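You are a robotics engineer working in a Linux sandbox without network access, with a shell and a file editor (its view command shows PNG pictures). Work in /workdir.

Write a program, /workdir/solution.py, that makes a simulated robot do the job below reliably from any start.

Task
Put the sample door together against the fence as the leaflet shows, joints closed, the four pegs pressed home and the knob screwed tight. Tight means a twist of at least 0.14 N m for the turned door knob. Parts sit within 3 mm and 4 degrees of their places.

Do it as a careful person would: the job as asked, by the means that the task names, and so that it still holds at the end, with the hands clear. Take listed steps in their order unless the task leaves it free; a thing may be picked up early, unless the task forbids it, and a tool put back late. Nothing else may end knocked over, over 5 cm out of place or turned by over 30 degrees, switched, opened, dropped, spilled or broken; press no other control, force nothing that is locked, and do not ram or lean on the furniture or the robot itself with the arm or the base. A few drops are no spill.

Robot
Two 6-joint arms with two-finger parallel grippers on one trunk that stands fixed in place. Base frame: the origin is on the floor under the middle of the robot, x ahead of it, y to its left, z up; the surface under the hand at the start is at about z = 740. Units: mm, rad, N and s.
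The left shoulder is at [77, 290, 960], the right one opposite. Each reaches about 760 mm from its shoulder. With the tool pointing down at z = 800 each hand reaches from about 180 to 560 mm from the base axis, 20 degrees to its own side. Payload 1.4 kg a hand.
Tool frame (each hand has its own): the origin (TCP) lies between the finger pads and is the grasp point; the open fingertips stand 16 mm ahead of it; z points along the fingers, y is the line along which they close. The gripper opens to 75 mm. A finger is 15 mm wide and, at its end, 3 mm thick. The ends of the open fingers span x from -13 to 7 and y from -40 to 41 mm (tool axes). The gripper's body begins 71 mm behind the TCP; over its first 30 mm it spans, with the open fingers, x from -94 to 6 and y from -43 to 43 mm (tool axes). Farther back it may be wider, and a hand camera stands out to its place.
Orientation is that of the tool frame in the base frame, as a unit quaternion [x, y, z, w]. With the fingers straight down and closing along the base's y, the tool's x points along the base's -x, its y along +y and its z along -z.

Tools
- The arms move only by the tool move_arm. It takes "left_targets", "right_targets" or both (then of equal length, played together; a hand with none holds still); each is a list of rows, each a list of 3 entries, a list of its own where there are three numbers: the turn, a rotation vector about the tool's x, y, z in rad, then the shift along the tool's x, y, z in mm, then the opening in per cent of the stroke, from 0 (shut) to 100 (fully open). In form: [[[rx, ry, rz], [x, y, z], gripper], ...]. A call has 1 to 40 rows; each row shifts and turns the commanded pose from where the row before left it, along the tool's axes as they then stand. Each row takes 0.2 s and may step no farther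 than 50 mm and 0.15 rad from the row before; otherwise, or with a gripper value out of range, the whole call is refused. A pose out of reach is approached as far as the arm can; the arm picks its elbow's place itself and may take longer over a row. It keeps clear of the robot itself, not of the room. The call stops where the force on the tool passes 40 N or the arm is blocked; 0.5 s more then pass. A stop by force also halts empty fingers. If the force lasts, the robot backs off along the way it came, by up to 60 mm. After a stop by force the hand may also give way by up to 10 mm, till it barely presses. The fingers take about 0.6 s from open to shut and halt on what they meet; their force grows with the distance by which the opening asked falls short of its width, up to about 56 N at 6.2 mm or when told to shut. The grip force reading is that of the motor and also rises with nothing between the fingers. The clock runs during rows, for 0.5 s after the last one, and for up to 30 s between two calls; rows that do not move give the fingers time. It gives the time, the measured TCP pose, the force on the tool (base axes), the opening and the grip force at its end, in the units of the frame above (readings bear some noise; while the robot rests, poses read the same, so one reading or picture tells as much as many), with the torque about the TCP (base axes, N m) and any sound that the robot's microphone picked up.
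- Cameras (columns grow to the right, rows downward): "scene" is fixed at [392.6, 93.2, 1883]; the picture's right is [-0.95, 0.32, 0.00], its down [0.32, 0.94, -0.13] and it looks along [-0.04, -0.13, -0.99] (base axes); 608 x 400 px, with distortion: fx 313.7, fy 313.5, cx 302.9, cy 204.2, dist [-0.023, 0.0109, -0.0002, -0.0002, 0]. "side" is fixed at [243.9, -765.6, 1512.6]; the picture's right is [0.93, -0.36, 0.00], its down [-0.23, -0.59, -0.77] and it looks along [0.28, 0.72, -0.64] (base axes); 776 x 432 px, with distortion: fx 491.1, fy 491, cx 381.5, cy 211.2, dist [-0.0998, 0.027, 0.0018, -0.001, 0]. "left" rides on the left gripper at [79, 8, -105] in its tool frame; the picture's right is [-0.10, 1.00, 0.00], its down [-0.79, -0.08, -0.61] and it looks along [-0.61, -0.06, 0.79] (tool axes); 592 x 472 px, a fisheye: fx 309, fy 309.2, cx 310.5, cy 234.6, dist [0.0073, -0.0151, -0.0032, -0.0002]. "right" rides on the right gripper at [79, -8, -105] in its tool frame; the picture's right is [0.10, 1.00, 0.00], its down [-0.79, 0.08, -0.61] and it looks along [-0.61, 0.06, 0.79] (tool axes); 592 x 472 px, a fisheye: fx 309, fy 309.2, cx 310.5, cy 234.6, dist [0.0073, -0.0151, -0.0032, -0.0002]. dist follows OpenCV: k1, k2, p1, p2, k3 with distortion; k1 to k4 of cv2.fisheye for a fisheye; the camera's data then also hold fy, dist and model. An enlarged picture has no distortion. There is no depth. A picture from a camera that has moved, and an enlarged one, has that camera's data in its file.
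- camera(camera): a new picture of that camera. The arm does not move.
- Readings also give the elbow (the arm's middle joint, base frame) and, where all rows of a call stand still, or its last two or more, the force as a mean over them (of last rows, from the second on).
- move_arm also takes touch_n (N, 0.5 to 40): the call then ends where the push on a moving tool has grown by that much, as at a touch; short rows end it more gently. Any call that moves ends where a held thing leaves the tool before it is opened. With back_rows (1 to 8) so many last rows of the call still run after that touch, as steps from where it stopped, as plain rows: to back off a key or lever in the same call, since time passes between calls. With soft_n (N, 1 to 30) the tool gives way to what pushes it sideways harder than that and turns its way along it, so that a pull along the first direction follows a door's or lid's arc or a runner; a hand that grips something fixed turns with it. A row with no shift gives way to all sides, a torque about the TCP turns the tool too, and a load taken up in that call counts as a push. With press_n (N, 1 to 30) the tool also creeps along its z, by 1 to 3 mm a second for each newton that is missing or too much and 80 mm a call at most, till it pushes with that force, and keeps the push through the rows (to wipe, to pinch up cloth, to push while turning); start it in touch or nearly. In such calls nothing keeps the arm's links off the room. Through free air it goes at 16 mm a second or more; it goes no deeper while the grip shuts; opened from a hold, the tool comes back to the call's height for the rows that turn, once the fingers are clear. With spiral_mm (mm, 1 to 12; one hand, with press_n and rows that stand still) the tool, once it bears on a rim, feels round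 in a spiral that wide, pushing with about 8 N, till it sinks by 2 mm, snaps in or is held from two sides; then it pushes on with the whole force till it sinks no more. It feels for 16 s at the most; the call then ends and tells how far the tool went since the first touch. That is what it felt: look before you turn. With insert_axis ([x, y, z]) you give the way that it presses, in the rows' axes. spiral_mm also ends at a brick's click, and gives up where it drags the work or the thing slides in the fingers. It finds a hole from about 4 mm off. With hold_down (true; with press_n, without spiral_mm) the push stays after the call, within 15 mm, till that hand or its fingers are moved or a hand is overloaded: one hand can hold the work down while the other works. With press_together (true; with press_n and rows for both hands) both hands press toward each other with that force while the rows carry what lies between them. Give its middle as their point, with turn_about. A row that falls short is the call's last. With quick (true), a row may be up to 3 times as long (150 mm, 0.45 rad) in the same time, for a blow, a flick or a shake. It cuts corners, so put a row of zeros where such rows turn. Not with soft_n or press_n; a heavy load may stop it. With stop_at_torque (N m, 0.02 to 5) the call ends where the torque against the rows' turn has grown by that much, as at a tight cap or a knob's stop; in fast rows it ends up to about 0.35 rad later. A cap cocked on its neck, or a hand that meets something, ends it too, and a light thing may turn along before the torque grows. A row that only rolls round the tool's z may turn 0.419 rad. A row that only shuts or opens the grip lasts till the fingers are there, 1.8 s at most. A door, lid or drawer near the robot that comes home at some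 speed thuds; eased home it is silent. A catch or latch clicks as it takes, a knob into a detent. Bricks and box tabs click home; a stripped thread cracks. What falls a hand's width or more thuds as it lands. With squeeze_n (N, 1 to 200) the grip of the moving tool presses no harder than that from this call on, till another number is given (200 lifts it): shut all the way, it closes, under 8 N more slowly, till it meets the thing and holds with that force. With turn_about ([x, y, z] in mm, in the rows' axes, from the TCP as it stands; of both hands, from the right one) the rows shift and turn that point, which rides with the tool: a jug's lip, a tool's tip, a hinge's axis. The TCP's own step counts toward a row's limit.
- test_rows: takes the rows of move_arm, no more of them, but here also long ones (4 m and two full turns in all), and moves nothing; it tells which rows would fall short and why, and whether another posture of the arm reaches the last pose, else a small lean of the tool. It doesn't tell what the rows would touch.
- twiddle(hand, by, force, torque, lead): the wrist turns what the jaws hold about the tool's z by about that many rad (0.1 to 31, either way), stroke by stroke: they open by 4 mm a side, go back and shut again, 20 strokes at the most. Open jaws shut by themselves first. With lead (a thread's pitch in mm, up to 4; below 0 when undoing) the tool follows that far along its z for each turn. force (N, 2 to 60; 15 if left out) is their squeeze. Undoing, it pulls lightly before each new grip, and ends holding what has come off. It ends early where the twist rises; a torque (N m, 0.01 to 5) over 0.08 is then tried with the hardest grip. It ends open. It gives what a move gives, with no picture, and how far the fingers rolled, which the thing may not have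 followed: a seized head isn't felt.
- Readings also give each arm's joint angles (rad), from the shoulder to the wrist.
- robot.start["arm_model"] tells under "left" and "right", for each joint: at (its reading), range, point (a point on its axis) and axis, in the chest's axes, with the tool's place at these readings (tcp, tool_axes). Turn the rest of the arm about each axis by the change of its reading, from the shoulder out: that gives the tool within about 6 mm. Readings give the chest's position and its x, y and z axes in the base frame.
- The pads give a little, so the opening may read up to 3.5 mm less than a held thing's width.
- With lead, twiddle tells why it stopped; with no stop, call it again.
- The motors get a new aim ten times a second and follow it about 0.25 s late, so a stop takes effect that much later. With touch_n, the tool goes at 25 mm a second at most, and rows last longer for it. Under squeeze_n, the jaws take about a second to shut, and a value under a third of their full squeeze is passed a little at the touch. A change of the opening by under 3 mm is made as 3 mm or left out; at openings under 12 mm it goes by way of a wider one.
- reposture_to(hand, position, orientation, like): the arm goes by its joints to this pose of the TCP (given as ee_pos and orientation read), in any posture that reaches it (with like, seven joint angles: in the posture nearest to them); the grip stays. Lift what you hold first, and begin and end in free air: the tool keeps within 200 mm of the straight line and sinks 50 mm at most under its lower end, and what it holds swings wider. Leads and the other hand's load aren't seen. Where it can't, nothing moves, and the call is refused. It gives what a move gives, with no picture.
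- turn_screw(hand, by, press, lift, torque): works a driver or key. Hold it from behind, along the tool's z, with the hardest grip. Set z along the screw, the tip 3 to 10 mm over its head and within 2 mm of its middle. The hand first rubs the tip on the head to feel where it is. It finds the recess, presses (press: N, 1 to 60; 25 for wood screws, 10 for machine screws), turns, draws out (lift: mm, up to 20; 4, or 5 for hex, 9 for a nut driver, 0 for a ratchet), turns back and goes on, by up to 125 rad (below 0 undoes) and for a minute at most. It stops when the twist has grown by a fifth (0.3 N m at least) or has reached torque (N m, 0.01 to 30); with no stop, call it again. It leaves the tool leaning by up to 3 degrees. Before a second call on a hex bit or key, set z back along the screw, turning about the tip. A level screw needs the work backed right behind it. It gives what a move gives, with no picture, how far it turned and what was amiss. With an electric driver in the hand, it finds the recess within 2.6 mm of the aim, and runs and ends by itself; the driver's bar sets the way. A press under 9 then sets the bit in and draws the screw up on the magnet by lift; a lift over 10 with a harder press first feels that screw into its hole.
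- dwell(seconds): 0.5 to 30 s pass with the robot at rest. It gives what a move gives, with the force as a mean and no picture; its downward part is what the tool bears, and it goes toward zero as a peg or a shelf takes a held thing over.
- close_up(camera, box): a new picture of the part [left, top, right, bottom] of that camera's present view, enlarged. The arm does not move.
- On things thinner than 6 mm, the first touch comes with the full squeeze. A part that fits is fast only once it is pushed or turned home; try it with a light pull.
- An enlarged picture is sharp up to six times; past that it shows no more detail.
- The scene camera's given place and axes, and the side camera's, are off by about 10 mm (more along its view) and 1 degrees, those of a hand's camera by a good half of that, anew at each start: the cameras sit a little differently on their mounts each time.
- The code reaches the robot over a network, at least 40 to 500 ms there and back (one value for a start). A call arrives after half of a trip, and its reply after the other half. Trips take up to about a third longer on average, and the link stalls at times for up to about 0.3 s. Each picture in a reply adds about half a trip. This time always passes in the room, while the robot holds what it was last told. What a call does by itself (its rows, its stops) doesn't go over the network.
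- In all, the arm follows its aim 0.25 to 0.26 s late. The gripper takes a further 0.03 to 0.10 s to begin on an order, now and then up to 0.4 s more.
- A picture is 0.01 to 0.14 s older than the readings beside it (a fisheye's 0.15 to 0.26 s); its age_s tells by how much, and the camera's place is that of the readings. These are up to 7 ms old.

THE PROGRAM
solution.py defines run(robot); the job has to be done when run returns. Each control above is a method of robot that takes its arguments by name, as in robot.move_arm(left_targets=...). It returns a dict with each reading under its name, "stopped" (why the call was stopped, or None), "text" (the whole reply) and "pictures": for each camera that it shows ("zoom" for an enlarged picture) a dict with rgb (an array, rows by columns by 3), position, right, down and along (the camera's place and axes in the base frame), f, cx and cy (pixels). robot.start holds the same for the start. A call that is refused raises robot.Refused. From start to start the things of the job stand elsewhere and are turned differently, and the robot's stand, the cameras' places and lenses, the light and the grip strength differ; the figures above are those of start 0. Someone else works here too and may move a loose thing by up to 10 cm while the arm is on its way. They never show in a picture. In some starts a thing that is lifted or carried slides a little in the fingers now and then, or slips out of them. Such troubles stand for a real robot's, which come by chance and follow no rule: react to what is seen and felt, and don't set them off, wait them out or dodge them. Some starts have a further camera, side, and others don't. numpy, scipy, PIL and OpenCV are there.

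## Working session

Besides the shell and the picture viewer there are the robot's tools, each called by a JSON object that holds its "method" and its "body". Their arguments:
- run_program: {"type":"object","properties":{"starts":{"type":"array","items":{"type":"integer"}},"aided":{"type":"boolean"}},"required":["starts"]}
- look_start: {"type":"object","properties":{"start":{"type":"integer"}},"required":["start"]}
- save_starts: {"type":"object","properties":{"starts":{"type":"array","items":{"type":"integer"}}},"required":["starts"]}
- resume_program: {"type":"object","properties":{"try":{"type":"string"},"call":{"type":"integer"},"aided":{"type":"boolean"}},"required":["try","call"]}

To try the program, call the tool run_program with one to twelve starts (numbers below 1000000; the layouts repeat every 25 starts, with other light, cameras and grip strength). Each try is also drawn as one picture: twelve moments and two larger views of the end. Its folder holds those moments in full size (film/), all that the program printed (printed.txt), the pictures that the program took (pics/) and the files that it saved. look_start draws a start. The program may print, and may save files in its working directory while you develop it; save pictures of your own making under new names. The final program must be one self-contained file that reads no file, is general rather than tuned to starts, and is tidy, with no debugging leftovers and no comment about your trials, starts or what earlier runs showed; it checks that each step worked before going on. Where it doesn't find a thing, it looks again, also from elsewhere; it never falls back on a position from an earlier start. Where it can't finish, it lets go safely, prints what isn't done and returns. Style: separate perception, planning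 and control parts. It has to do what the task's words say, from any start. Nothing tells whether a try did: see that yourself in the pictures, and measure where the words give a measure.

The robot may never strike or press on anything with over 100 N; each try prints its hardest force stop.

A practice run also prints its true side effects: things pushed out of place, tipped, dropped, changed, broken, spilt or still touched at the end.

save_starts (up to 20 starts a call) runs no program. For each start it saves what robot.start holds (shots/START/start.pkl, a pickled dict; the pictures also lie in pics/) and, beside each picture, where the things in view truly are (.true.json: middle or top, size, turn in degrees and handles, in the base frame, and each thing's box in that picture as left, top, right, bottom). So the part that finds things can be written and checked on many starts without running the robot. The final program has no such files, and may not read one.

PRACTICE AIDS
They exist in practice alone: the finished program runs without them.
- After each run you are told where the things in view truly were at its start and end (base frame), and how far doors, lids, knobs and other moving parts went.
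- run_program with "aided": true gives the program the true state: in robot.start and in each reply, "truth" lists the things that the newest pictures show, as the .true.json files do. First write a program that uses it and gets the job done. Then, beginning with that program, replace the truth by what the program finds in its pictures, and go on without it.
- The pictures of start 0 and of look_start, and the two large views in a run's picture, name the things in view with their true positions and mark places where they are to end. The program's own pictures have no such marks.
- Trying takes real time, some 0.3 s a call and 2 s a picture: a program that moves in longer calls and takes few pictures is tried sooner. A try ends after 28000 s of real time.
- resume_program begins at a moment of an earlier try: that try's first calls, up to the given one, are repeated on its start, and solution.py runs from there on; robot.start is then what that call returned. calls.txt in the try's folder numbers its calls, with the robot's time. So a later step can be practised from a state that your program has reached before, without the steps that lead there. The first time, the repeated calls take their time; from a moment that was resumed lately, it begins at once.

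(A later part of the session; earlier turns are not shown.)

```bash
cd /workdir && cat src/40_planning.py
```

```text
# ----------------------------------------------------------------------------
# Planning: grips
# ----------------------------------------------------------------------------

DOWN = np.diag([-1.0, 1.0, -1.0])
FINGERTIP = 16.0
STROKE = 75.0
TRAVEL_HEIGHT = 50.0
FINGER_ROOM = 8.0
JOINT_ROOM = 0.06
LAYING_ROOM = 2.0
TURNING_TILT = 11
HAND = Shape([Solid(box((-94, 6), both(43), (-71, -101)), BLACK), Solid(box((60, 100), both(30), (-90, -125)), BLACK)],
             step=8)
SPINS = [flat(0, 0, angle) for angle in np.radians(np.arange(0, 360, 15))]


def pointing(x, y, z, yaw, tilt):
    """A tool pose with the fingertips over (x, y) and z above the ground, swung forward by tilt."""
    turn = rotation((0, 0, yaw)) @ rotation((0, -tilt, 0)) @ DOWN
    return pose((x, y, z + 6.5 * abs(math.sin(tilt))), turn) @ pose((0, 0, -FINGERTIP))


def raised(place, height):
    return shifted(place, z=height)


def facing(place, yaw):
    """A level pose at the same point."""
    return flat(*place[:2, 3], yaw, place[2, 3])


def levelled(place):
    """A flat part's pose, tipped level about its middle."""
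    middle = carry(place, (0, 0, THICKNESS / 2))
    return flat(*middle[:2], yaw_of(place), middle[2] - THICKNESS / 2)


def clamped(kind, hold):
    """How a part lies in the hand once the pads have shut on it: square to them and midway between."""
    if kind in FLAT_PARTS or abs(hold[1, 2]) > 0.7:
        axis = hold[:3, np.abs(hold[1, :2]).argmax() if kind in FLAT_PARTS else 2]
        turn = rotation(np.cross(axis * np.sign(axis[1]), (0, 1, 0)))
    else:
        turn = rotation(np.cross(hold[:3, 2], unit(hold[:3, 2] * (1, 0, 1))))
    middle = SHAPES[kind].middle
    return pose(carry(hold, middle) * (1, 0, 1), turn @ hold[:3, :3]) @ pose(-middle)


class Grip:
    """A way to hold or push a part: the tool's pose in the part's frame, the opening to come with and a cost."""

    def __init__(self, tool, width, cost, room=FINGER_ROOM):
        self.tool = tool
        self.width = width
        self.opening = width + 2 * room
        self.cost = cost


@functools.lru_cache(maxsize=None)
def flat_grips(kind, offsets=(0, -25, 25, -50, 50), tilts=(0, 10, 20, 30, 40), height=3, room=FINGER_ROOM):
    """Grips across a flat part, along its length and with the hand leaning along it."""
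    shape = SHAPES[kind]
    size = shape.high - shape.low
    along = 0.0 if size[0] > size[1] else math.pi / 2
    return [Grip(flat(*shape.middle[:2], yaw) @ pointing(offset + 7 * math.tan(tilt), 0, height, 0, tilt),
                 size[:2].min(), (offset / 45) ** 2 + 2 * (tilt - 0.1) ** 2 + (height - 3 + FINGER_ROOM - room) / 3, room)
            for yaw, offset, tilt in itertools.product((along, along + math.pi), offsets, np.radians(tilts))]


def awkward_grips(part):
    """Shallow and narrow grips for a flat part that is hemmed in, rolled with it if it leans."""
    tipped = inverse(levelled(part.pose)) @ part.pose
    grips = []
    for share in (0,) if is_level(part) else (0, 0.5, 1):
        for height, room in itertools.product((3, 6, 9), (8, 5, 3.5)):
            for grip in flat_grips(part.kind, (0, -35, 35, -65, 65), (0, 20, 35), height, room):
                tool = blend(pose((0, 0, 9)), tipped @ pose((0, 0, 9)), share) @ pose((0, 0, -9)) @ grip.tool
                section = carry(inverse(tool) @ tipped, part.shape.points)
                section = section[np.abs(section[:, 0]) < 12]
                across = section[section[:, 2] < FINGERTIP - 2, 1]
                if len(across) and np.ptp(across) > np.ptp(section[:, 1]) - 6:
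                    centred = tool @ pose((0, (section[:, 1].max() + section[:, 1].min()) / 2, 0))
                    grips.append(Grip(centred, np.ptp(section[:, 1]), grip.cost + 2 * lean_of(tipped) * (1 - share), room))
    return grips


def pinching(x, z, tilt, floor=0.0):
    """A tool pose with the pads on a point in the plane y = 0, as far as the floor allows."""
    height = max(z - 8.5 * math.cos(tilt) - 6.5 * abs(math.sin(tilt)), floor + 1.6)
    return pointing(x + 8.5 * math.sin(tilt), 0, height, 0, tilt)


@functools.lru_cache(maxsize=None)
def round_grips(kind, tilts):
    """Grips on the top of a peg, which leave its foot free to enter a hole, or round the head of the knob."""
    grips = []
    for yaw, tilt in itertools.product(np.radians((0, -30, 30, -60, 60, -90, 90)), np.radians(tilts)):
        tool = pointing(2.3 - 6.1 * math.cos(tilt), 0, 21, 0, tilt) if kind == "peg" else pinching(0, KNOB_HEAD, tilt)
        grips.append(Grip(flat(0, 0, yaw) @ tool, 8 if kind == "peg" else 31, yaw ** 2 + tilt ** 2))
    return grips


def fallen_grips(part, resting):
    """Grips on a round part that has fallen over, in which it can be put on the mat in a resting pose.

    They go across it, with the hand leaning along it, or on its ends; on the neck of a knob that is upside down.
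    """
    axis, size = part.pose[:3, 2], part.shape.high - part.shape.low
    along = math.atan2(axis[1], axis[0])
    if axis[2] < -0.9:
        ways = [(1, 22, yaw, 0) for yaw in np.radians(np.arange(0, 360, 30))]
    else:
        ways = [(size[2] - 7.5, size[0], along + math.pi, 0), (size[2] - 7.5, size[0], along, 3)]
        ways += [(size[2] / 2, size[2], along + turn, 0.5) for turn in both(math.pi / 2)]
    tilts = np.radians((-43, -39, -35, -20, 0, 20, 35, 40, 42, 44, 47, 50))
    grips = []
    for (height, width, yaw, cost), tilt, (shift, room) in itertools.product(ways, tilts, ((0, 8), (0, 4), (-4.5, 8), (4.5, 8))):
        x, y, z = carry(part.pose, (0, 0, height))
        tool = inverse(part.pose) @ flat(x, y, yaw) @ pinching(shift, z, tilt, part.bottom)
        if any(hand_fits(raised(resting, -KIT_HEIGHT) @ spin @ tool, width + 2 * room, []) for spin in SPINS):
            grips.append(Grip(tool, width, cost + 3 * tilt ** 2 + abs(shift) / 4 + (FINGER_ROOM - room) / 4, room))
    return grips


def on_its_side(kind):
    """The pose in which a round part is laid down, with a little room under it for the fingertips."""
    return raised(leaning_over(kind, math.pi / 2), LAYING_ROOM)


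def usual_grips(kind):
    return flat_grips(kind) if kind in FLAT_PARTS else round_grips(kind, (0, TURNING_TILT, 20, 28, 35, 40, 45))


@functools.lru_cache(maxsize=None)
def pushers(kind, face, along=0):
    """Ways to set the fingers against the side of a flat part that faces along (x, y), so far along that side.

    They are wide open on a long side that faces along x, nearly shut on a rail's tenon and shut on a side toward y.
    """
    part = Body(kind, np.eye(4))
    if face[1]:
        spot, opening, yaws, tilts = (along, 0), 0.0, (0, 180), (0, 10, 20, 30, 40, 47)
    elif kind == "rail":
        spot, opening, yaws, tilts = (0, 1), 12.0, (0, 180), (10, 16, 22, 28, 35, 42)
    else:
        spot, opening, yaws, tilts = (0, along), STROKE, (0, 180), (0, 5, 10, 15, 20, 25, 32, 40, 47)
    outward = np.array([*face, 0.0])
    grips = []
    for yaw, tilt in itertools.product(np.radians(yaws), np.radians(tilts)):
        ahead = 12 * math.tan(tilt) * math.cos(yaw) * abs(face[1])
        tool = shifted(pointing(spot[0] + ahead, spot[1], 4.5, yaw, tilt), *outward * (part.shape.high + 30))
        fingers = carry(tool, finger_shape(opening).points)
        fingers = fingers[fingers[:, 2] < THICKNESS]
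        way = next(way for way in np.arange(0, 60, 0.2) if depth_in(part, fingers - way * outward).max() > 0)
        grips.append(Grip(shifted(tool, *-way * outward), opening, 3 * (tilt - 0.55 + 0.3 * abs(face[1])) ** 2, room=0))
    return grips


@functools.lru_cache(maxsize=None)
def tenon_grips(end):
    """Ways to take the tenon at a rail's +x or -x end between the fingertips."""
    return [Grip(pointing(end * 91, 1, 4, math.pi * (end > 0), tilt), 24, 3 * (tilt - 0.45) ** 2, room=13)
            for tilt in np.radians((10, 20, 27, 35, 42))]


@functools.lru_cache(maxsize=None)
def shoulder_grips(end):
    """Ways to take a rail across, close to the shoulder at its +x or -x end."""
    return [Grip(pointing(end * 60, 0, 4, math.pi * (end < 0), tilt), 37, 3 * (tilt - 0.3) ** 2)
            for tilt in np.radians((10, 20, 30, 40, 47))]


# ----------------------------------------------------------------------------
# Planning: which hand, which grip and by way of where
# ----------------------------------------------------------------------------

LANE = Body("lane", np.eye(4), shape=Shape([Solid(box((-165, FENCE_X), both(142), (-20, 40)), UNKNOWN)], step=500))


def room(points, bodies):
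    """At least how far points lie from all these bodies."""
    centre = points.mean(axis=0)
    reach = np.linalg.norm(points - centre, axis=1).max() + 15
    near = [body for body in bodies
            if np.linalg.norm(body.middle - centre) < reach + np.linalg.norm(body.shape.high - body.shape.low) / 2]
    return min([15.0, points[:, 2].min() + KIT_HEIGHT] + [-depth_in(body, points).max() for body in near])


def outline_of(kind, place):
    """Points round a part, at a height where they meet the other things on the mat."""
    return carry(place, SHAPES[kind].points[::5] * (1, 1, 0) + (0, 0, 13.5))


def hand_fits(tool, opening, bodies):
    fingers = carry(tool, finger_shape(float(round(opening))).points[::3])
    return room(fingers, bodies) > 1.5 and room(carry(tool, HAND.points), bodies) > 10


def grip_frame(arm, kind, place):
    """The frame that a part's grips are given in: level for a flat part, facing the arm for a round one that stands."""
    if kind in FLAT_PARTS:
        return levelled(place)
    return facing(place, arm.calibration.bearing(place)) if lean_of(place) < 0.6 else place


def fits_at(arm, kind, grip, places, bodies):
    return all(hand_fits(grip_frame(arm, kind, place) @ grip.tool, grip.opening, bodies) for place in places)


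def strain(arm, kind, grips, places):
    """For each grip and place, a cost that grows as the joints near their ends, there or above it."""
    tools = np.array([grip_frame(arm, kind, place) for place in places]) @ np.array([grip.tool for grip in grips])[:, None]
    high = tools.copy()
    high[..., 2, 3] += TRAVEL_HEIGHT
    margins = arm.calibration.margins(np.array([tools, high]).reshape(-1, 4, 4)).reshape(2, *tools.shape[:2]).min(axis=0)
    costs = np.where(margins > JOINT_ROOM, 0.1 / np.maximum(margins, JOINT_ROOM) ** 1.3, np.inf)
    return costs + np.array([[grip.cost] for grip in grips]) + 0.4 * arm.parked


class Planner:
    """Chooses hands, grips and places for what the bench shows."""

    def __init__(self, arms, bench):
        self.arms = arms
        self.bench = bench

    def way(self, part, grips, places, arms=None):
        """The arm and grip that serve best at all these poses of a part, with room for the fingers; None if none does."""
        bodies = self.bench.others(part)
        rated = [(cost, arm, grip) for arm in (arms or self.arms) if grips
                 for cost, grip in zip(strain(arm, part.kind, grips, places).max(axis=1), grips) if cost < np.inf]
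        for _, arm, grip in sorted(rated, key=lambda option: option[0]):
            if fits_at(arm, part.kind, grip, places, bodies):
                return arm, grip
        return None

    def sweep(self, arm, knob, tool):
        """The headings between which a hand can turn a knob: its left and right ends."""
        yaws = arm.calibration.bearing(knob) + np.radians(np.arange(-130, 131, 5))
        margins = arm.calibration.margins(np.array([facing(knob, yaw) @ tool for yaw in yaws]))
        runs = [list(run) for good, run in itertools.groupby(range(len(yaws)), lambda i: margins[i] > 0.12) if good]
        longest = max(runs, key=len, default=[0])
        return yaws[longest[-1]], yaws[longest[0]]

    def free_places(self, part, aside, lying):
        """Poses in which a part rests on the mat with room all round it; aside means out of the door's way."""
        bodies = self.bench.others(part) + [LANE] * aside
        yaws = np.radians((0, 90, 180, 270) if part.kind in FLAT_PARTS else (90, 135, 180, 225, 270) if lying else (0,))
        resting = on_its_side(part.kind) if lying else np.eye(4)
        places = []
        for x, y, yaw in itertools.product(range(-120, 101, 20), range(-390, 391, 30), yaws):
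            points = outline_of(part.kind, flat(x, y, yaw))
            if np.all(np.abs(points[:, :2]) < KIT_HALF - 4 - 30 * lying) and room(points, bodies) > 13:
                places.append(flat(x, y, yaw) @ resting)
        return places

    def leg(self, part, arms, grips, ends, places):
        """For each place, the least cost of carrying a part between it and the ends in one grip."""
        costs, bodies = [np.full(len(places), np.inf)], self.bench.others(part)
        for arm in arms:
            at_ends = strain(arm, part.kind, grips, ends).max(axis=1) if ends else np.array([grip.cost for grip in grips])
            best = [index for index in np.argsort(at_ends)[:12 if ends else 24]
                    if at_ends[index] < np.inf and fits_at(arm, part.kind, grips[index], ends, bodies)]
            if best:
                chosen = [grips[index] for index in best]
                costs += list(np.maximum(strain(arm, part.kind, chosen, places), at_ends[best, None]))
        return np.min(costs, axis=0)

    def stopover(self, part, goal, aside, holder=None, lying=False):
        """Where to set a part down so that it can go on to its goal: the arm, the grip and the place; None if nowhere.

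        A round part that is in the hand may be thought of as spun about its axis.
        """
        if holder:
            spins = SPINS if part.kind in ROUND_PARTS else SPINS[:1]
            tool = inverse(holder.hold)
            if part.kind in FLAT_PARTS:
                tool = raised(tool, max(0, 2 - carry(tool, finger_shape(STROKE).corners)[:, 2].min()))
            arms, grips, starts = [holder], [Grip(spin @ tool, holder.opening, 0) for spin in spins], []
        else:
            arms, grips, starts = self.arms, usual_grips(part.kind), [part.pose]
        places = self.free_places(part, aside, lying)
        if not places:
            return None
        total = self.leg(part, arms, grips, starts, places)
        total += np.minimum(self.leg(part, self.arms, goal.grips, goal.places, places), 50)
        total += [sum(np.linalg.norm(gap(place, end)[:3]) for end in (part.pose, *goal.places[:1])) / 600 for place in places]
        plans = []
        for index in np.argsort(total)[:60 if holder else 15]:
            way = self.way(part, grips, [*starts, places[index]], arms) if total[index] < np.inf else None
            plans += [(*way, places[index])] if way else []
            about = [shifted(places[index], x, y, -LAYING_ROOM) for x in both(6) for y in both(6)]
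            if way and (not lying or self.way(part, goal.grips, about)):
                return plans[-1]
        return next(iter(plans), None)

    def parking(self, arm, goal, aside):
        """Where to set down what a hand holds. A round part that it can't stand up is laid so that it can be next."""
        part = arm.held
        plan = self.stopover(part, goal, aside, arm) or (aside and self.stopover(part, goal, False, arm))
        if plan or part.kind in FLAT_PARTS:
            return plan
        righting = fallen_grips(Body(part.kind, leaning_over(part.kind, math.pi / 2)), np.eye(4))
        return self.stopover(part, Goal([], righting), True, arm, lying=True)

    def fetch(self, part, goal, aside=False):
        """How to pick a part up: the arm, the grip and whether that grip serves at the goal; None if it can't be done."""
        if part.has_fallen:
            way = (self.way(part, fallen_grips(part, np.eye(4)), [part.pose])
                   or self.way(part, fallen_grips(part, on_its_side(part.kind)), [part.pose]))
            return way and (*way, False)
        if is_level(part):
            way = None if aside else self.way(part, goal.grips, [part.pose, *goal.places])
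            if way:
                return *way, True
            way = self.stopover(part, goal, aside)
            if way:
                return *way[:2], False
        way = self.way(part, awkward_grips(part) if part.kind in FLAT_PARTS else usual_grips(part.kind), [part.pose])
        return way and (*way, False)

    def drag(self, part, goal):
        """Where to draw a board or stile that lies out of reach: the face to draw by and the place; None if nowhere."""
        side = 1 if part.pose[0, 0] > 0 else -1
        best = None
        for distance in range(20, 141, 20):
            place = part.pose @ flat(-side * distance, 0)
            points = outline_of(part.kind, place)
            if room(points, self.bench.others(part)) < 6 or points[:, 0].min() < -KIT_HALF[0]:
                break
            if self.way(part, flat_grips(part.kind), [place]):
                best = (side, 0), place
                if self.way(part, flat_grips(part.kind, tilts=(0, 10, 20, 30)), [shifted(place, x=20), *goal.places]):
                    break
        return best


# ----------------------------------------------------------------------------
# Planning: the door
# ----------------------------------------------------------------------------

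class Goal:
    """The poses in which a part has to be held, and the grips that will do for that."""

    def __init__(self, places, grips):
        self.places = places
        self.grips = grips


class Slot:
    """Where a flat part belongs. It is set down at the entry and pushed along x; at the mouth it meets the frame."""

    def __init__(self, name, kind, place, entry, mouth):
        self.name = name
        self.kind = kind
        self.place = place
        self.entry = shifted(place, x=entry - place[0, 3])
        self.mouth = mouth
        self.rear = -1 if place[0, 0] > 0 else 1
        self.rear_face = (self.rear, 0)
        self.goal = Goal([self.entry], flat_grips(kind))

    def lacking(self, part):
        """How far a part is short of its place."""
        return self.place[0, 3] - part.pose[0, 3]

    def has_on_track(self, part):
        off = gap(self.place, part.pose)
        return (part.kind == self.kind and is_level(part) and np.all(np.abs(off[1:]) < spread(10, 8, 3)[1:])
                and self.entry[0, 3] - 15 < part.pose[0, 3] < self.place[0, 3] + 6)


SLOTS = [Slot("the grooved stile", "grooved stile", flat(112, 0), 76, 84),
         Slot("the right rail", "rail", flat(21, -111), -11, -3),
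         Slot("the left rail", "rail", flat(21, 111, math.pi), -11, -3),
         *(Slot(f"board {number + 1}", "board", flat(75 - 36 * number, 0), -103, -62) for number in range(4)),
         Slot("the tongued stile", "tongued stile", flat(-70, 0), -112, -97)]
GROOVED, RAILS, BOARDS, TONGUED = SLOTS[0], SLOTS[1:3], SLOTS[3:7], SLOTS[7]
HOLES = [(slot, side) for slot in (GROOVED, TONGUED) for side in both(1)]


class Door:
    """Tells from the bench how far the door has got."""

    def __init__(self, bench):
        self.bench = bench
        self.pegged = None

    def filled(self):
        """The part in each slot, or on its way in, up to the first empty slot."""
        if self.pegged:
            return self.pegged
        parts = {}
        for slot in SLOTS:
            found = [part for part in self.bench.parts if slot.has_on_track(part) and part not in parts.values()]
            if not found:
                break
            parts[slot] = min(found, key=slot.lacking)
        return parts

    def loose(self):
        filled = self.filled()
        placed = [*filled.values(), *self.bench.built_in]
        if TONGUED in filled:
            placed += [self.standing_at("peg", self.hole(slot, side, filled[slot])) for slot, side in HOLES]
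            placed.append(self.standing_at("knob", self.stud(filled[TONGUED])))
        return [part for part in self.bench.parts if part not in placed]

    def strays(self):
        """Loose parts that are in the door's way, or that lean on another part. The highest come first."""
        def leaning(part):
            others = self.bench.others(part, self.bench.kit)
            return not is_level(part) and room(carry(part.pose, part.shape.points), others) < 2 < part.middle[2] - 9
        found = [part for part in self.loose() if leaning(part) or depth_in(LANE, carry(part.pose, part.shape.points)).max() > 0]
        return sorted(found, key=lambda part: -part.middle[2])

    def tenon(self, slot, part, end):
        """The middle of the tip of a rail's front (1) or rear (-1) tenon."""
        return carry(part.pose, (-end * slot.rear * 99, 1, THICKNESS / 2))

    def middle_line(self, slot):
        """The y along which a slot's part has to come in."""
        parts = self.filled()
        if slot in RAILS and GROOVED in parts:
            return slot.place[1, 3] + parts[GROOVED].pose[1, 3]
        if slot is not GROOVED and all(rail in parts for rail in RAILS):
            return np.mean([self.tenon(rail, parts[rail], -1)[1] for rail in RAILS])
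        return slot.place[1, 3]

    def entry(self, slot):
        return shifted(slot.entry, y=self.middle_line(slot) - slot.entry[1, 3])

    def straight(self, slot, rail):
        """A rail's pose if it lay square to its mortise, as far in as it is."""
        return shifted(slot.place, x=-slot.lacking(rail), y=self.filled()[GROOVED].pose[1, 3])

    def home(self, slot, part):
        """Where to push a part: to its place, but along its own line as long as it is short of the mouth."""
        stile = self.filled().get(GROOVED)
        if slot is TONGUED:
            return shifted(slot.place, y=self.middle_line(slot) if part.pose[0, 3] < slot.mouth + 12 else part.pose[1, 3])
        return slot.place if slot is GROOVED or stile is None else shifted(slot.place, y=stile.pose[1, 3])

    def hole(self, slot, side, stile=None):
        """The top of a peg's hole, in a stile that is in its place unless it is given."""
        inset = HOLE_INSET if slot is TONGUED else -HOLE_INSET
        return pose(carry(stile.pose if stile else slot.place, (inset, side * HOLE_Y, THICKNESS)))

    def stud(self, stile=None):
        return pose(carry(stile.pose if stile else TONGUED.place, (0, 0, STUD_TOP)))

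    def standing_at(self, kind, place):
        """The peg that stands in a hole, or the knob on the stud; None if there is none."""
        for part in self.bench.of_kind(kind):
            off = part.pose[:3, 3] - place[:3, 3]
            if not part.has_fallen and np.linalg.norm(off[:2]) < 6 and off[2] < -2:
                return part
        return None


class Seeker:
    """Where a hole or the stud may truly lie, relative to where it is seen."""

    CAPTURE = 0.85

    def __init__(self):
        self.spots = np.array(list(itertools.product(np.arange(-3, 3.1, 0.25), repeat=2)))
        self.chances = np.exp(-0.5 * np.square(self.spots / 0.8).sum(axis=1))

    def caught(self, offsets, blur):
        return ndtr((self.CAPTURE - np.linalg.norm(self.spots - offsets[..., None, :], axis=-1)) / blur)

    def best(self):
        return self.spots[np.argmax(self.caught(self.spots, 0.5) @ self.chances)]

    def missed(self, offset):
        self.chances *= 1 - 0.9 * self.caught(offset, 0.25)
```

```bash
cd /workdir && cat src/60_skills.py
```

```text
# ----------------------------------------------------------------------------
# Control: handling the parts
# ----------------------------------------------------------------------------

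PARKED = np.array([-1.05, 0.0, 1.8, 1.3, math.pi / 2, 0.0])
LOOKOUTS = ((-40, 90, 130, 0, 0.3), (-90, 130, 100, -1.2, 0.2), (-20, 250, 90, 0, 0.3), (-20, 380, 150, 0, 0.4),
            (-140, 380, 130, 0, 0), (-140, 200, 130, 0, 0), (-140, 20, 130, 0, 0))
COARSE = spread(1.5, 1.2, 1.3, 1.5)
UNKNOWN_HEIGHT = spread(0.3, 0.01, 2, 0.03)
UP = np.array([0.0, 0.0, 1.0])
HOVER = 3.5
SLIDING_FORCE = 6.0
ON_LINE = 0.8
TIGHT = 0.2
PITCH = 0.7
PEG_SEAT = 3.0
HARDEST_PUSH = 51
SLIPPING_SQUEEZE = 32


class Worker:
    """Picks, places and pushes parts with one hand at a time, while the other keeps out of the way."""

    def __init__(self, robot):
        self.robot = robot
        self.bench = Bench(robot)
        self.arms = [Arm(robot, side) for side in ("left", "right")]
        self.planner = Planner(self.arms, self.bench)
        for arm in self.arms:
            arm.calibration = Calibration(arm.chain, self.bench.frame)

    def lift_needed(self, arm, tool):
        """How far a tool pose has to rise till the hand, and what it holds, clear everything on the kit."""
        points = [carry(tool, finger_shape(0).corners), carry(tool, HAND.corners)]
        if arm.held:
            points.append(carry(tool @ arm.hold, arm.held.shape.corners))
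        tops = [carry(part.pose, part.shape.corners)[:, 2].max() + 14 for part in self.bench.parts]
        return max([TRAVEL_HEIGHT] + tops) - np.vstack(points)[:, 2].min()

    def lift_off(self, arm):
        """Lift a held part a little. A peg that sits tight in its holder is pulled; anything else that sticks is left."""
        start = arm.tool
        in_holder = arm.held.kind == "peg" and abs(arm.load[1, 3] - HOLDER_Y) < 10
        for pull in (0, 5, 10, 15) if in_holder else (0,):
            arm.line(raised(start, 20), 7, pull * UP, arm.hold[:3, 3])
            if arm.tool[2, 3] > start[2, 3] + 9:
                return
        kind = arm.held.kind
        arm.line(start, force=NO_FORCE)
        self.let_go(arm)
        raise Trouble(f"the {kind} is stuck")

    def rise(self, arm):
        if arm.held and self.lift_needed(arm, arm.tool) > 30:
            self.lift_off(arm)
        height = self.lift_needed(arm, arm.tool)
        if height > 5:
            high = raised(arm.tool, height)
            if arm.calibration.margins(np.array([arm.tool, high])).min() > 0.01:
                arm.line(high, pace=10)
            else:
                arm.dip(-height, TIP)

    def park(self, arm):
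        if not arm.parked:
            self.rise(arm)
            arm.swing(arm.calibration.tool(PARKED, arm.play), pace=40)
            arm.parked = True

    def survey(self):
        for arm in self.arms:
            self.park(arm)
        self.bench.survey()

    def look_out(self, arm, x, y, z, yaw, tilt):
        """Look at the arm's own side of the kit from high up, or from as near to there as is easy. Gives the view."""
        side = 1 if arm.side == "left" else -1
        tools = np.array([pointing(x - 15 * step, side * (y + 10 * step), z, side * yaw, tilt + 0.05 * abs(step))
                          for step in (0, 1, -1, 2, -2, 3, -3, 4, 5)])
        arm.swing(tools[np.argmax(np.minimum(arm.calibration.margins(tools), 0.2))])
        return self.bench.look(arm)[0]

    def employ(self, arm):
        """Get a hand ready to move over the kit. The first time, it gets its bearings."""
        for other in self.arms:
            if other is not arm:
                self.park(other)
        arm.parked = False
        if arm.mount is None:
            arm.calibration = Calibration(arm.chain, self.bench.frame)
            for lookout in LOOKOUTS[:3]:
                self.look_out(arm, *lookout)
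        self.rise(arm)

    def scout(self, kind):
        """Look for a missing part with the hands' cameras."""
        for arm, lookout in itertools.product(self.arms, LOOKOUTS):
            if self.bench.missing(kind):
                self.employ(arm)
                with contextlib.suppress(Trouble):
                    self.bench.find_missing([self.look_out(arm, *lookout)])

    def travel(self, arm, tool):
        """Go over a tool pose. A load that juts out toward the leaflet is drawn back first."""
        self.employ(arm)
        jutting = carry(arm.load, arm.held.shape.corners)[:, 0].max() - KIT_HALF[0] if arm.held else 0
        if jutting > 10:
            arm.line(shifted(arm.tool, x=-jutting), pace=20)
        arm.swing(raised(tool, max(self.lift_needed(arm, tool), 15)))

    def reach_for(self, arm, part, tool):
        """Go over a tool pose, given in a part's frame, and look. Tells if the part lies as was thought."""
        planned = grip_frame(arm, part.kind, part.pose)
        self.travel(arm, planned @ tool)
        self.bench.inspect(arm, part)
        return np.all(np.abs(gap(planned, grip_frame(arm, part.kind, part.pose))) < spread(5, 5))

    def pick(self, arm, part, grip):
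        """Shut the fingers on a part under the hand, and see how they hold it."""
        arm.set_opening(grip.opening)
        arm.line(raised(grip_frame(arm, part.kind, part.pose) @ grip.tool, 22))
        if self.bench.look(arm, part)[1].shares[part] < 0.25:
            raise Trouble(f"the {part.kind} has gone from under the hand")
        frame = grip_frame(arm, part.kind, part.pose)
        if grip.opening - grip.width < 12:
            arm.settle(raised(frame @ grip.tool, 20), spread(1, 1, 2, 1.5), TIP)
        arm.line(frame @ grip.tool, pace=5)
        arm.settle(frame @ grip.tool, COARSE if part.kind in FLAT_PARTS else spread(0.9, 3, 1, 1.2))
        if part.kind in ROUND_PARTS:
            part.pose = frame
        if part.kind == "peg" and part.has_fallen:
            arm.dip(carry(arm.tool, finger_shape(0).corners)[:, 2].min() - part.bottom, TIP)
        arm.shut()
        if not grip.width - 7 < arm.opening < grip.width + 3:
            raise Trouble(f"the fingers missed the {part.kind}")
        self.bench.parts.remove(part)
        arm.held, arm.hold = part, clamped(part.kind, inverse(arm.tool) @ part.pose)
        part.doubt = spread(1.2, 1, 0.2, 0.6) if is_level(part) else spread(3, 6)
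        self.bench.look(arm)
        part.doubt = np.maximum(part.doubt, spread(1.5, 1.5))

    def take(self, part, goal, aside=False):
        """Pick a part up in a grip that serves at its goal, and give the arm; or only put it aside.

        On the way it may be drawn nearer, or set down for a new grip.
        """
        for _ in range(8):
            plan = self.planner.fetch(part, goal, aside)
            if plan is None:
                self.draw_near(part, goal)
                continue
            arm, grip, final = plan
            if arm.mount is None:
                self.employ(arm)
            elif self.reach_for(arm, part, grip.tool):
                self.pick(arm, part, grip)
                if final:
                    return arm
                self.set_down(arm, goal, aside)
                if aside:
                    return None
        raise Trouble(f"the {part.kind} doesn't stay where it is seen")

    def draw_near(self, part, goal):
        plan = self.planner.drag(part, goal) if part.kind in ("board", "tongued stile") else None
        if plan is None:
            raise Trouble(f"no hand can take the {part.kind}")
        self.shove(part, lambda: plan[1], plan[0])

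    def set_down(self, arm, goal, aside=False):
        """Put the held part on a free piece of the mat."""
        self.rise(arm)
        self.bench.look(arm)
        plan = self.planner.parking(arm, goal, aside)
        if not plan:
            raise Trouble(f"there is no free place for the {arm.held.kind}")
        arm.hold = inverse(plan[1].tool)
        self.put(arm, lambda: plan[2], spread(3, 3, 1.5, 1.5))

    def holding_at(self, arm, place):
        """The tool's pose that has the held part at a place."""
        return grip_frame(arm, arm.held.kind, place) @ inverse(arm.hold)

    def carry_to(self, arm, aim):
        """Carry the held part to over its aim, and look from there."""
        self.travel(arm, self.holding_at(arm, aim()))
        self.bench.look(arm)
        if arm.held.kind in FLAT_PARTS:
            above = self.holding_at(arm, raised(aim(), THICKNESS + 6))
            arm.line(above)
            arm.settle(above, 2 * COARSE)
        arm.line(self.holding_at(arm, raised(aim(), HOVER + 2)), pace=6)

    def line_up(self, arm, aim, tolerance, point=(0, 0, 0)):
        """Hold a point of the part just so over its aim that a dip will end there."""
        for _ in range(3):
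            self.bench.look(arm)
            lever = carry(arm.hold, point)
            target = shifted(self.holding_at(arm, aim()), *(HOVER * arm.plunge(lever)))
            if arm.is_at(target, 1.3 * tolerance, lever, dipping=True):
                return
            arm.settle(target, tolerance, lever, dipping=True)

    def put(self, arm, aim, tolerance, point=(0, 0, 0)):
        """Set the held part down on the mat. The aim is a function, as every look may correct it."""
        self.carry_to(arm, aim)
        self.line_up(arm, aim, tolerance, point)
        for _ in range(3 if arm.held.kind in FLAT_PARTS else 6):
            height = gap(aim(), arm.load)[2]
            if height > 0.6 or arm.held.kind in ROUND_PARTS:
                arm.dip(max(height + 0.6, 1.5 * (arm.held.kind in ROUND_PARTS)), arm.hold[:3, 3])
            if height - gap(aim(), arm.load)[2] < 0.4 and height < 3:
                break
        load = arm.load
        if lean_of(load) > 0.6:
            self.let_go(arm, shifted(load, z=-Body(arm.held.kind, load).bottom), level_doubt(4, 5))
        else:
            self.let_go(arm, flat(*load[:2, 3], yaw_of(load)), level_doubt(1.5, 1))

    def let_go(self, arm, place=None, doubt=UNKNOWN_HEIGHT):
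        """Open the fingers on a part that rests at a place, or else level where the hand has it, and see where it is."""
        part, load = arm.held, arm.load
        arm.held = None
        self.bench.parts.append(part)
        part.pose = place if place is not None else load if lean_of(load) > 0.6 else facing(load, yaw_of(load))
        part.doubt = doubt
        arm.set_opening(arm.opening + 2 + 2 * FINGER_ROOM)
        self.rise(arm)
        self.bench.look(arm, part)

    def withdraw(self, arm, x):
        """Draw the held part back out of the frame, turning it straight about the end that is least far in."""
        load = arm.load
        yaw = round(yaw_of(load) / math.pi) * math.pi
        behind = load[0, 3] - abs(math.sin(yaw_of(load))) * arm.held.shape.high[1]
        for place in (behind, min(x, behind)):
            arm.line(self.holding_at(arm, flat(place, load[1, 3], yaw, load[2, 3] + 0.5)), 3, NO_FORCE)
        self.bench.unsettle()

    def get_behind(self, part, aim, face, along):
        """Set the fingers just off a face of a flat part. Gives the arm and its tool's pose in the part's frame."""
        back = flat(*np.multiply(face, 6))
        for _ in range(3):
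            way = self.planner.way(part, pushers(part.kind, face, along), [part.pose @ back, aim()])
            if way is None:
                raise Trouble(f"no hand can push the {part.kind}")
            arm, grip = way
            if self.reach_for(arm, part, back @ grip.tool):
                arm.set_opening(grip.opening)
                start = part.pose @ back
                arm.line(start @ grip.tool, pace=6)
                arm.settle(start @ grip.tool, spread(1.2, 1, 1.3, 1.5), TIP)
                error = arm.error(start @ grip.tool, TIP)[:3] @ start[:3, :2]
                return arm, shifted(grip.tool, *-error * np.abs(face[::-1]))
        raise Trouble(f"the {part.kind} doesn't stay where it is seen")

    def push_along(self, arm, part, tool, place, face, limit, tolerance, force=0.0):
        """Push a part toward a place, with the tool at a pose in its frame, and note how far it should have got."""
        start, direction = part.pose, -place[:3, :2] @ face
        arm.drive(start @ tool, place @ tool, direction, limit, tolerance, force)
        whole = gap(start, place)[:3] @ direction
        done = max(whole - arm.error(place @ tool, TIP)[:3] @ direction, 0)
        part.pose, part.doubt = blend(start, place, min(done / max(whole, 0.5), 1.2)), level_doubt(2.5, 2)
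        self.bench.unsettle()

    def back_off(self, arm, part, face):
        arm.line(shifted(arm.tool, *part.pose[:3, :3] @ (6 * face[0], 6 * face[1], 4)), force=NO_FORCE)
        self.rise(arm)
        self.bench.look(arm, part)

    def guide(self, arm, part, aim, tool, face, mouth):
        """Push a stile up to the tips of both tenons and over them, looking after each step. Tells if it went on well."""
        for x in (mouth - 4, mouth + 3, mouth + 7):
            if part.pose[0, 3] < mouth and abs(aim()[1, 3] - part.pose[1, 3]) > 1.5 * ON_LINE:
                return False
            if part.pose[0, 3] < x - 1.5:
                self.push_along(arm, part, tool, flat(x, part.pose[1, 3]), face, 3, 0.8)
                self.bench.look(arm, part)
                if part.pose[0, 3] < x - 2.5 and x > mouth or abs(yaw_of(part.pose)) > 0.025:
                    return False
        return True

    def shove(self, part, aim, face, force=0.0, along=0, mouth=None):
        """Slide a flat part over the mat to its aim, with the fingers against a face, and press it there with a force."""
        arm, tool = self.get_behind(part, aim, face, along)
        if mouth is None or self.guide(arm, part, aim, tool, face, mouth):
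            self.push_along(arm, part, tool, aim(), face, max(force, SLIDING_FORCE), 3.5, force)
        self.back_off(arm, part, face)

    def inch(self, part, aim, face, along=0):
        """Push a flat part by a few millimetres, bit by bit, till it is seen to be at its aim."""
        arm, tool = self.get_behind(part, aim, face, along)
        direction = -part.pose[:3, :2] @ face
        for _ in range(5):
            self.bench.look(arm, part)
            left = gap(part.pose, aim())[:3] @ direction
            if left < 0.5:
                break
            touching = arm.error(part.pose @ tool, TIP)[:3] @ direction < 0.5
            contact = inverse(part.pose) @ arm.tool if touching else tool
            self.push_along(arm, part, contact, shifted(part.pose, *direction * left), face, SLIDING_FORCE, 0.5)
        self.back_off(arm, part, face)

    def steer(self, rail, grips, place):
        """Set one end of a rail sideways to where a pose has it, by shutting the fingers round that end."""
        way = self.planner.way(rail, grips, [place])
        if way is None:
            raise Trouble("no hand can reach the end of the rail")
        arm, grip = way
        self.travel(arm, place @ grip.tool)
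        arm.set_opening(grip.opening)
        arm.line(place @ grip.tool, pace=6)
        self.bench.look(arm)
        arm.settle(place @ grip.tool, np.r_[2, 0.5, spread(0, 1.5, 1.5, 2)[2:]], TIP)
        arm.set_opening(grip.width - 0.5)
        arm.set_opening(grip.opening)
        self.bench.unsettle()
        self.rise(arm)
        self.bench.look(arm, rail)

    def seek(self, arm, aim):
        """Lower the held peg till it goes into its hole, or the knob till it drops over the stud."""
        for _ in range(3):
            self.carry_to(arm, aim)
            seeker = Seeker()
            for _ in range(4):
                self.line_up(arm, lambda: shifted(aim(), *seeker.best()), spread(0.4, 5, 1.2, 1.3))
                for _ in range(2):
                    if gap(aim(), arm.load)[2] > -2.5:
                        arm.dip(gap(aim(), arm.load)[2] + 4, arm.hold[:3, 3])
                if arm.held.kind == "peg" and self.sink(arm, aim()) > 5.5:
                    return
                eye = self.bench.look(arm)[0].pose[:3, 3]
                foot, rim = arm.held.pose[:3, 3], aim()[:3, 3]
                if arm.held.kind == "knob" and foot[2] < rim[2] - 2.2:
                    return
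                touching = eye + (foot - eye) * (eye[2] - rim[2]) / (eye[2] - foot[2])
                arm.hold = inverse(arm.tool) @ shifted(arm.load, *(touching - foot))
                seeker.missed((touching - rim)[:2])
                arm.dip(-HOVER, arm.hold[:3, 3])
        raise Trouble(f"the {arm.held.kind} doesn't find its seat")

    def sink(self, arm, hole):
        """Let the held peg down its hole with a light push. Gives how deep it has gone."""
        force = 0.0
        while force < 9 and arm.load[2, 3] > PEG_SEAT + 0.5:
            height = arm.load[2, 3]
            target = self.holding_at(arm, pose((*hole[:2, 3], max(height - 4, PEG_SEAT - 2))))
            arm.line(target, 2, -force * UP, arm.hold[:3, 3])
            if arm.load[2, 3] > height - 1.5:
                force += 4
        arm.relax()
        return hole[2, 3] - arm.load[2, 3]

    def press(self, arm, snaps):
        """Press the held peg harder and harder till more snaps than these have been heard, or the robot stops the push.

        A push that leans away from the shoulder bends the soft wrist less. What is still too much for it is given as
        a short thrust.
        """
        joints, point = arm.joints, carry(arm.hold, (0, 0, (THICKNESS - PEG_SEAT) / 2))
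        outward, steady = rotation((0, 0, arm.calibration.bearing(arm.load))), NO_FORCE
        with contextlib.suppress(Trouble):
            for force in itertools.takewhile(lambda _: arm.snaps == snaps, range(9, HARDEST_PUSH + 1, 3)):
                pushes = [outward @ (share, 0, -1) * force for share in (0.05, 0.1, 0.15, 0.2)]
                bearable = [push for push in pushes if arm.can_push(joints, push, point)]
                if bearable:
                    steady = bearable[0]
                    arm.push(joints, steady, point)
                else:
                    arm.thrust(joints, steady, pushes[-1], point)
        arm.push(joints, NO_FORCE, point)
        self.bench.unsettle()

    def start_thread(self, arm, stud):
        """Set the held knob on the stud and turn it with a push, so that its thread takes."""
        tool = flat(0, 0, -heading(inverse(arm.hold))) @ inverse(arm.hold)
        first, last = self.planner.sweep(arm, stud(), tool)
        arm.hold = inverse(flat(0, 0, first - arm.calibration.bearing(stud())) @ tool)
        self.seek(arm, stud)
        arm.line(arm.tool, force=-4 * UP, point=arm.hold[:3, 3])
        arm.orbit(arm.tool, arm.load[:3, 3], last - first, force=-8 * UP)
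        arm.relax()
        self.bench.unsettle()
        self.bench.look(arm)
        if arm.load[2, 3] > STUD_TOP - 4:
            raise Trouble("the knob hasn't gone down over the stud")
        self.let_go(arm)

    def close_on(self, arm, knob, stud, tool, squeeze):
        """Look at the knob between the open fingers, and shut them on it."""
        knob.pose, knob.doubt = pose((*stud()[:2, 3], knob.pose[2, 3])), spread(0.7, 0.01, 1.5, 0.03)
        self.bench.unsettle()
        self.bench.look(arm, knob)
        arm.settle(facing(knob.pose, heading(arm.tool)) @ tool, spread(1, 10, 1.3, 1.5))
        arm.shut(squeeze)
        if not 24 < arm.opening < 34:
            raise Trouble("the fingers missed the knob")

    def screw(self, arm, knob, stud, grip):
        """Screw the knob down, stroke by stroke, in a grip that slips once it is tight.

        A first stroke with open fingers shows how much of the twist comes from the arm's own friction.
        """
        first, last = self.planner.sweep(arm, knob.pose, grip.tool)
        self.travel(arm, facing(knob.pose, first) @ grip.tool)
        arm.set_opening(grip.opening)
        self.bench.look(arm)
        arm.line(facing(knob.pose, first) @ grip.tool, pace=5)
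        arm.orbit(facing(knob.pose, first) @ grip.tool, knob.pose[:3, 3], last - first)
        friction, squeeze, tight_strokes = arm.twist, SLIPPING_SQUEEZE, 0
        for _ in range(math.ceil(12 * math.tau / (first - last))):
            arm.orbit(facing(knob.pose, last) @ grip.tool, knob.pose[:3, 3], first - last)
            self.close_on(arm, knob, stud, grip.tool, squeeze)
            push = 6 if knob.pose[2, 3] > STUD_TOP - 7.5 else 2
            arm.orbit(arm.tool, knob.pose[:3, 3], last - first, PITCH * (last - first) / math.tau, -push * UP)
            tight_strokes = tight_strokes + 1 if arm.twist - friction > TIGHT else 0
            if not tight_strokes and knob.pose[2, 3] < THICKNESS + 1 and arm.twist - friction > TIGHT / 2:
                squeeze += 6
            arm.relax()
            arm.set_opening(grip.opening)
            if tight_strokes == 2:
                break
        self.bench.unsettle()
        self.rise(arm)
        self.bench.look(arm, knob)
        if tight_strokes < 2 or knob.pose[2, 3] > THICKNESS + 2:
            raise Trouble("the knob hasn't come tight on its seat")

    def recover(self):
        """After trouble, get both hands empty and clear of the parts."""
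        self.bench.stale = True
        for arm in (arm for arm in self.arms if not arm.parked):
            if arm.held and arm.is_shut:
                arm.held.pose, arm.held.doubt = arm.load, UNKNOWN_HEIGHT
                self.bench.parts += [arm.held] * bool(arm.held.bottom < ground(self.bench.bodies, arm.held.middle))
                arm.held = None
            if arm.held:
                self.unload(arm)
            else:
                arm.relax()
                arm.set_opening(arm.opening + 10)
            self.rise(arm)

    def unload(self, arm):
        """Let go of a part safely: where it is if it stands on something, else on a free piece of the mat."""
        arm.relax()
        part = arm.held
        part.pose = arm.load
        clear = part.bottom - float(ground(self.bench.bodies, part.middle))
        if clear > 2:
            try:
                return self.set_down(arm, Goal([], usual_grips(part.kind)), aside=True)
            except Trouble:
                if not arm.held or arm.is_shut:
                    raise
            part.pose = arm.load
            arm.line(raised(arm.tool, float(ground(self.bench.bodies, part.middle)) - part.bottom), force=NO_FORCE)
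        return self.let_go(arm)
```

```bash
cd /workdir && cat dev/harness.py && cat dev/doorhist.py dev/show.sh && python3 dev/doorhist.py 041_start207 | head -60
```

```text
"""dev: logging hooks. use: from harness import *; hook(robot)"""
import sys; sys.path.insert(0,'/workdir/dev')
import lib
from lib import *
import traceback,os
class G: n=0; K=None; truth=[]; f=None; robot=None; calls=0; t=0; pics=True; stop=None
def log(*a):
    if G.f is None: G.f=open('log.txt','w')
    print(f'[{G.calls}]',*a,file=G.f); G.f.flush()
def v(x,n=1): return '('+' '.join(f'{a:.{n}f}' for a in np.ravel(x))+')'
def ps(P): return v([*P[:3,3],np.degrees(yaw_of(P)),np.degrees(lean_of(P))])
def ts(T): return v([*T[:3,3],np.degrees(heading(T)),np.degrees(np.arccos(np.clip(-T[2,2],-1,1)))])
def es(e): return v(np.r_[e[:3],np.degrees(e[3:])])
class Logged:
    def __init__(s,r): s._r=r; s.start=r.start; s.Refused=r.Refused
    def __getattr__(s,name):
        f=getattr(s._r,name)
        def call(**k):
            out=f(**k); G.calls+=1; G.t=out.get('t',G.t)
            if 'truth' in out and out.get('pictures'): G.truth=out['truth']
            opts={a:b for a,b in k.items() if 'targets' not in a}
            opts.pop('squeeze_n',0)
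            if out.get('stopped') or (name not in('camera','close_up') and opts): log(name,opts,'STOP:',out.get('stopped'),[(a,b) for a,b in out.items() if not any(a.startswith(p) for p in('left_','right_','chest','text','truth','pictures','stopped','left joints','right joints'))])
            elif any('heard' in a or 'sound' in a or 'reach' in a for a in out): log(name,[(a,b) for a,b in out.items() if 'heard' in a or 'sound' in a or 'reach' in a])
            return out
        return call
def truth_of(part):
    if G.K is None: return ''
    c=[t for t in G.truth if KINDS.get(t['name'])==part.kind]
    if not c: return 'T?'
    t=min(c,key=lambda t:np.linalg.norm(carry(inverse(G.K),t['centre'])-part.middle))
    return 'T'+v([*(carry(inverse(G.K),t['centre'])-part.middle),wrap(np.radians(t['yaw']+(-90 if part.kind=='tongued stile' else 90)))*57.3,t['tilt']])
def trace(cls,name,show):
    f=getattr(cls,name)
    def g(self,*a,**k):
        n=G.calls
        try: r=f(self,*a,**k)
        except Trouble as e: log(name,'TROUBLE',e); raise
        s=show(self,r,G.calls-n,*a,**k)
        if s is not None: log(name,s)
        return r
    setattr(cls,name,g)
def show_look(b,r,n,arm,*unsure):
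    view,fit=r; G.n+=1
    if G.pics: cv2.imwrite(f'v{G.n:03d}.jpg',draw(view,b.bodies+view.riders,1.5),[1,80])
    d=gap(arm.calibration.camera,view.pose); tool=view.pose@inverse(arm.mount); d=gap(arm.calibration.camera@inverse(arm.mount),tool)
    s=f'#{G.n} {arm.side[0]} {ts(tool)} sh {fit.share:.2f}/{fit.count} d{es(d)} n{n}'
    for p in list(unsure)+([arm.held] if arm.held else []): s+=f' | {p.kind[:7]} {ps(p.pose)} {fit.shares.get(p,-1):.2f}/{fit.counts.get(p,0)} {truth_of(p)}'
    low=[f'{p.kind[:5]}{v(p.pose[:2,3],0)}{fit.shares[p]:.2f}/{fit.counts[p]}' for p in b.parts if fit.counts.get(p,0)>100 and fit.shares[p]<.4]
    return s+(' LOW '+' '.join(low) if low else '')
RAW=[]
def door(w): log('DOOR',' '.join(f'{p.kind[:5]}{ps(p.pose)}{truth_of(p)}' for p in w.bench.parts if abs(p.pose[1,3])<140))
def hook(robot):
    if 'truth' in robot.start:
        k=[t for t in robot.start['truth'] if 'kit' in t['name']]
        if k: G.K=flat(*k[0]['centre'][:2],0,757)
    trace(Bench,'look',show_look)
    trace(Bench,'survey',lambda b,r,n:' '.join(f'{p.kind[:7]}{ps(p.pose)}' for p in b.parts))
    trace(Bench,'inspect',lambda b,r,n,arm,p:f'{p.kind} {ps(p.pose)}')
    trace(Arm,'settle',lambda a,r,n,T,tol,point=(0,0,0),**k:f'{n}x left {es(a.error(T,point))}' if n else None)
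    trace(Arm,'line',lambda a,r,n,T,*x,**k:f'{ts(T)} err {es(a.error(T))} F{v(a.reply[a.side+"_wrist_force"])}'+(f' load {ps(a.load)}' if a.held else '')+(f' f{v(x[1],0)}' if len(x)>1 and np.any(x[1]) else ''))
    trace(Arm,'push',lambda a,r,n,q,f,p:f'f{v(f,0)} F{v(a.reply[a.side+"_wrist_force"])} load {ps(a.load)}')
    trace(Arm,'thrust',lambda a,r,n,q,f0,f,p:f'f{v(f,0)} F{v(a.reply[a.side+"_wrist_force"])} load {ps(a.load)}')
    trace(Arm,'dip',lambda a,r,n,d,p:f'{d:.1f} -> {ps(a.load) if a.held else ts(a.tool)}')
    trace(Arm,'orbit',lambda a,r,n,s0,c,ang,*x,**k:f'{np.degrees(ang):.0f} -> {ts(a.tool)} lag{v(np.degrees(a.command-a.joints-a.lag.lead(a.joints,0)))} tw {a.twist:.2f} M{v(a.reply[a.side+"_torque"],2)} F{v(a.reply[a.side+"_wrist_force"])} w{a.opening} g{a.reply[a.side+"_gripper_force"]}'+(f' load {ps(a.load)}' if a.held else ''))
    trace(Arm,'swing',lambda a,r,n,T,*x,**k:f'{a.side[0]} {ts(T)} err {es(a.error(T))}')
    trace(Worker,'pick',lambda w,r,n,arm,p,g:f'{p.kind} opening {arm.opening} force {arm.reply[arm.side+"_gripper_force"]}')
    trace(Planner,'fetch',lambda w,r,n,p,*a:f'{p.kind} '+(f'{r[0].side} grip {ts(r[1].tool)} open {r[1].opening:.0f} final {r[2]}' if r else 'None'))
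    trace(Seeker,'missed',lambda s,r,n,o:f'{v(o,2)} next {v(s.best(),2)}')
    run0=Arm.run; raw=open('raw.txt','w'); dg=lambda x:v(np.degrees(x),2)
    def run(a,path,force=None,point=TIP):
        q0=a.joints
        try: run0(a,path,force,point)
        finally: print(f'[{G.calls}]',a.side[0],len(path),'q',v(np.degrees(a.joints),1),'want',dg(path[-1]-q0),'miss',dg(a.joints-path[-1]),'lag',dg(a.command-a.joints),'bias',dg(a.lag.lead(a.joints,0)),'M',v(a.reply[a.side+'_torque'],2),'F',v(a.reply[a.side+'_wrist_force']),'el',v(a.reply[a.side+'_elbow'],0),'' if force is None else 'touch',file=raw,flush=True)
    Arm.run=run
    adv=Job.advance
    def advance(j):
        if not j.bench.stale:
            G.step=getattr(G,'step',0)+1; st=j.next_step(); checkpoint(j,f'{G.calls}'); log('=====',st and st[0],f't={G.t:.0f} real={time.time()-G.t0:.0f}')
            if G.stop and G.stop(j,st): raise KeyError('stop')
        return adv(j)
    Job.advance=advance; G.t0=time.time()
    G.robot=Logged(robot); return G.robot
def guarded(f,robot):
    t=time.time()
    try: f(hook(robot))
    except Exception: log(traceback.format_exc()); print(traceback.format_exc()[-900:])
    print('real %.0f s, cpu %.0f s, looks %d'%(time.time()-t,time.process_time(),G.n))

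class _P(pickle.Pickler):
    def persistent_id(s,o): return 'robot' if isinstance(o,Logged) else None
class _U(pickle.Unpickler):
    def persistent_load(s,i): return G.robot
def checkpoint(w,name):
    with open(f'cp_{name}.pkl','wb') as f: _P(f).dump((w,G.calls,G.K,G.n))
    door(w)
def restore(path):
    w,G.calls,G.K,G.n=_U(open('/workdir/runs/'+path,'rb')).load()
    b=w.bench; N={s.name:s for s in SLOTS}
    if getattr(w.door,'pegged',None): w.door.pegged={N[k.name]:p for k,p in w.door.pegged.items()}
    w.pushes=collections.Counter({N[k.name]:p for k,p in w.pushes.items()})
    if not hasattr(w,'silent'): w.silent=collections.Counter()
    for a in w.worker.arms: a.snaps=getattr(a,'snaps',0)
    for p in w.bench.parts+[a.held for a in w.worker.arms if a.held]: p.shape=SHAPES[p.kind]
    if not hasattr(b,'mistaken'): b.mistaken=[]
    if not hasattr(w,'begun'): w.begun=set()
    if not hasattr(b,'ties'):
        b.ties={}; b.built_in=set(); w.door.pegged=None; w.tight=False; f=w.door.filled()
        for sl in BOARDS:
            if sl in f and sl.lacking(f[sl])<3: b.tie(f[sl],f[GROOVED],f[GROOVED].pose@inverse(GROOVED.place)@sl.place)
        for sl,sd in HOLES if b.fastened else ():
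            h=w.door.hole(sl,sd,f[sl]); p=w.door.standing_at('peg',h)
            if p in b.fastened: b.tie(p,f[sl],raised(h,-15)); w.door.pegged=f; b.built_in.update(f.values())
    return w
def pick_cp(robot,*paths):
    """the checkpoint whose time matches this resume"""
    def t(p):
        run,n=p.split(':'); return next(float(l.split()[1]) for l in open(f'/workdir/runs/{run}/calls.txt') if l.split()[0]==n)
    p=min(paths,key=lambda p:abs(t(p)-robot.start['t'])); return p.replace(':','/cp_')+'.pkl'
import re,sys,numpy as np
for r in sys.argv[1:]:
    print(r); last=None
    for l in open(f'/workdir/runs/{r}/log.txt'):
        if '] DOOR' in l:
            ps=re.findall(r'(groov|tongu|rail)\(([^)]*)\)T\(([^)]*)\)',l)
            last=' '.join(f"{k[0]}({float(a.split()[0]):.1f},{float(a.split()[1]):.1f},{(float(a.split()[3])+90)%180-90:.1f}|{float(a.split()[0])+float(t.split()[0]):.0f},{float(a.split()[1])+float(t.split()[1]):.0f})" for k,a,t in sorted(ps,key=lambda p:(p[0],float(p[1].split()[1]))))
        if '=====' in l and last and 't(' in last: print(' ',l.split('] ')[0][1:],l.split('===== ')[1][:18],last)
#!/bin/bash
# show.sh run from to [grep -v pattern]
awk -F'[][]' -v a=$2 -v b=$3 '$2>=a && $2<=b' /workdir/runs/$1/log.txt | grep -vE "DOOR|survey|inspect${4:+|$4}" | sed -E 's/ F\([^)]*\)//; s/ n[0-9] \|//; s/ d\(([^ ]+ [^ ]+ [^ ]+) [^)]*\)/ d(\1)/; s/ err \(([^ ]+ [^ ]+ [^ ]+) [^)]*\)/ e(\1)/; s/-0\.0/0/g; s/\.0([ )])/\1/g; s/; the commanded pose.*//' | cut -c1-${W:-170}
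041_start207
```

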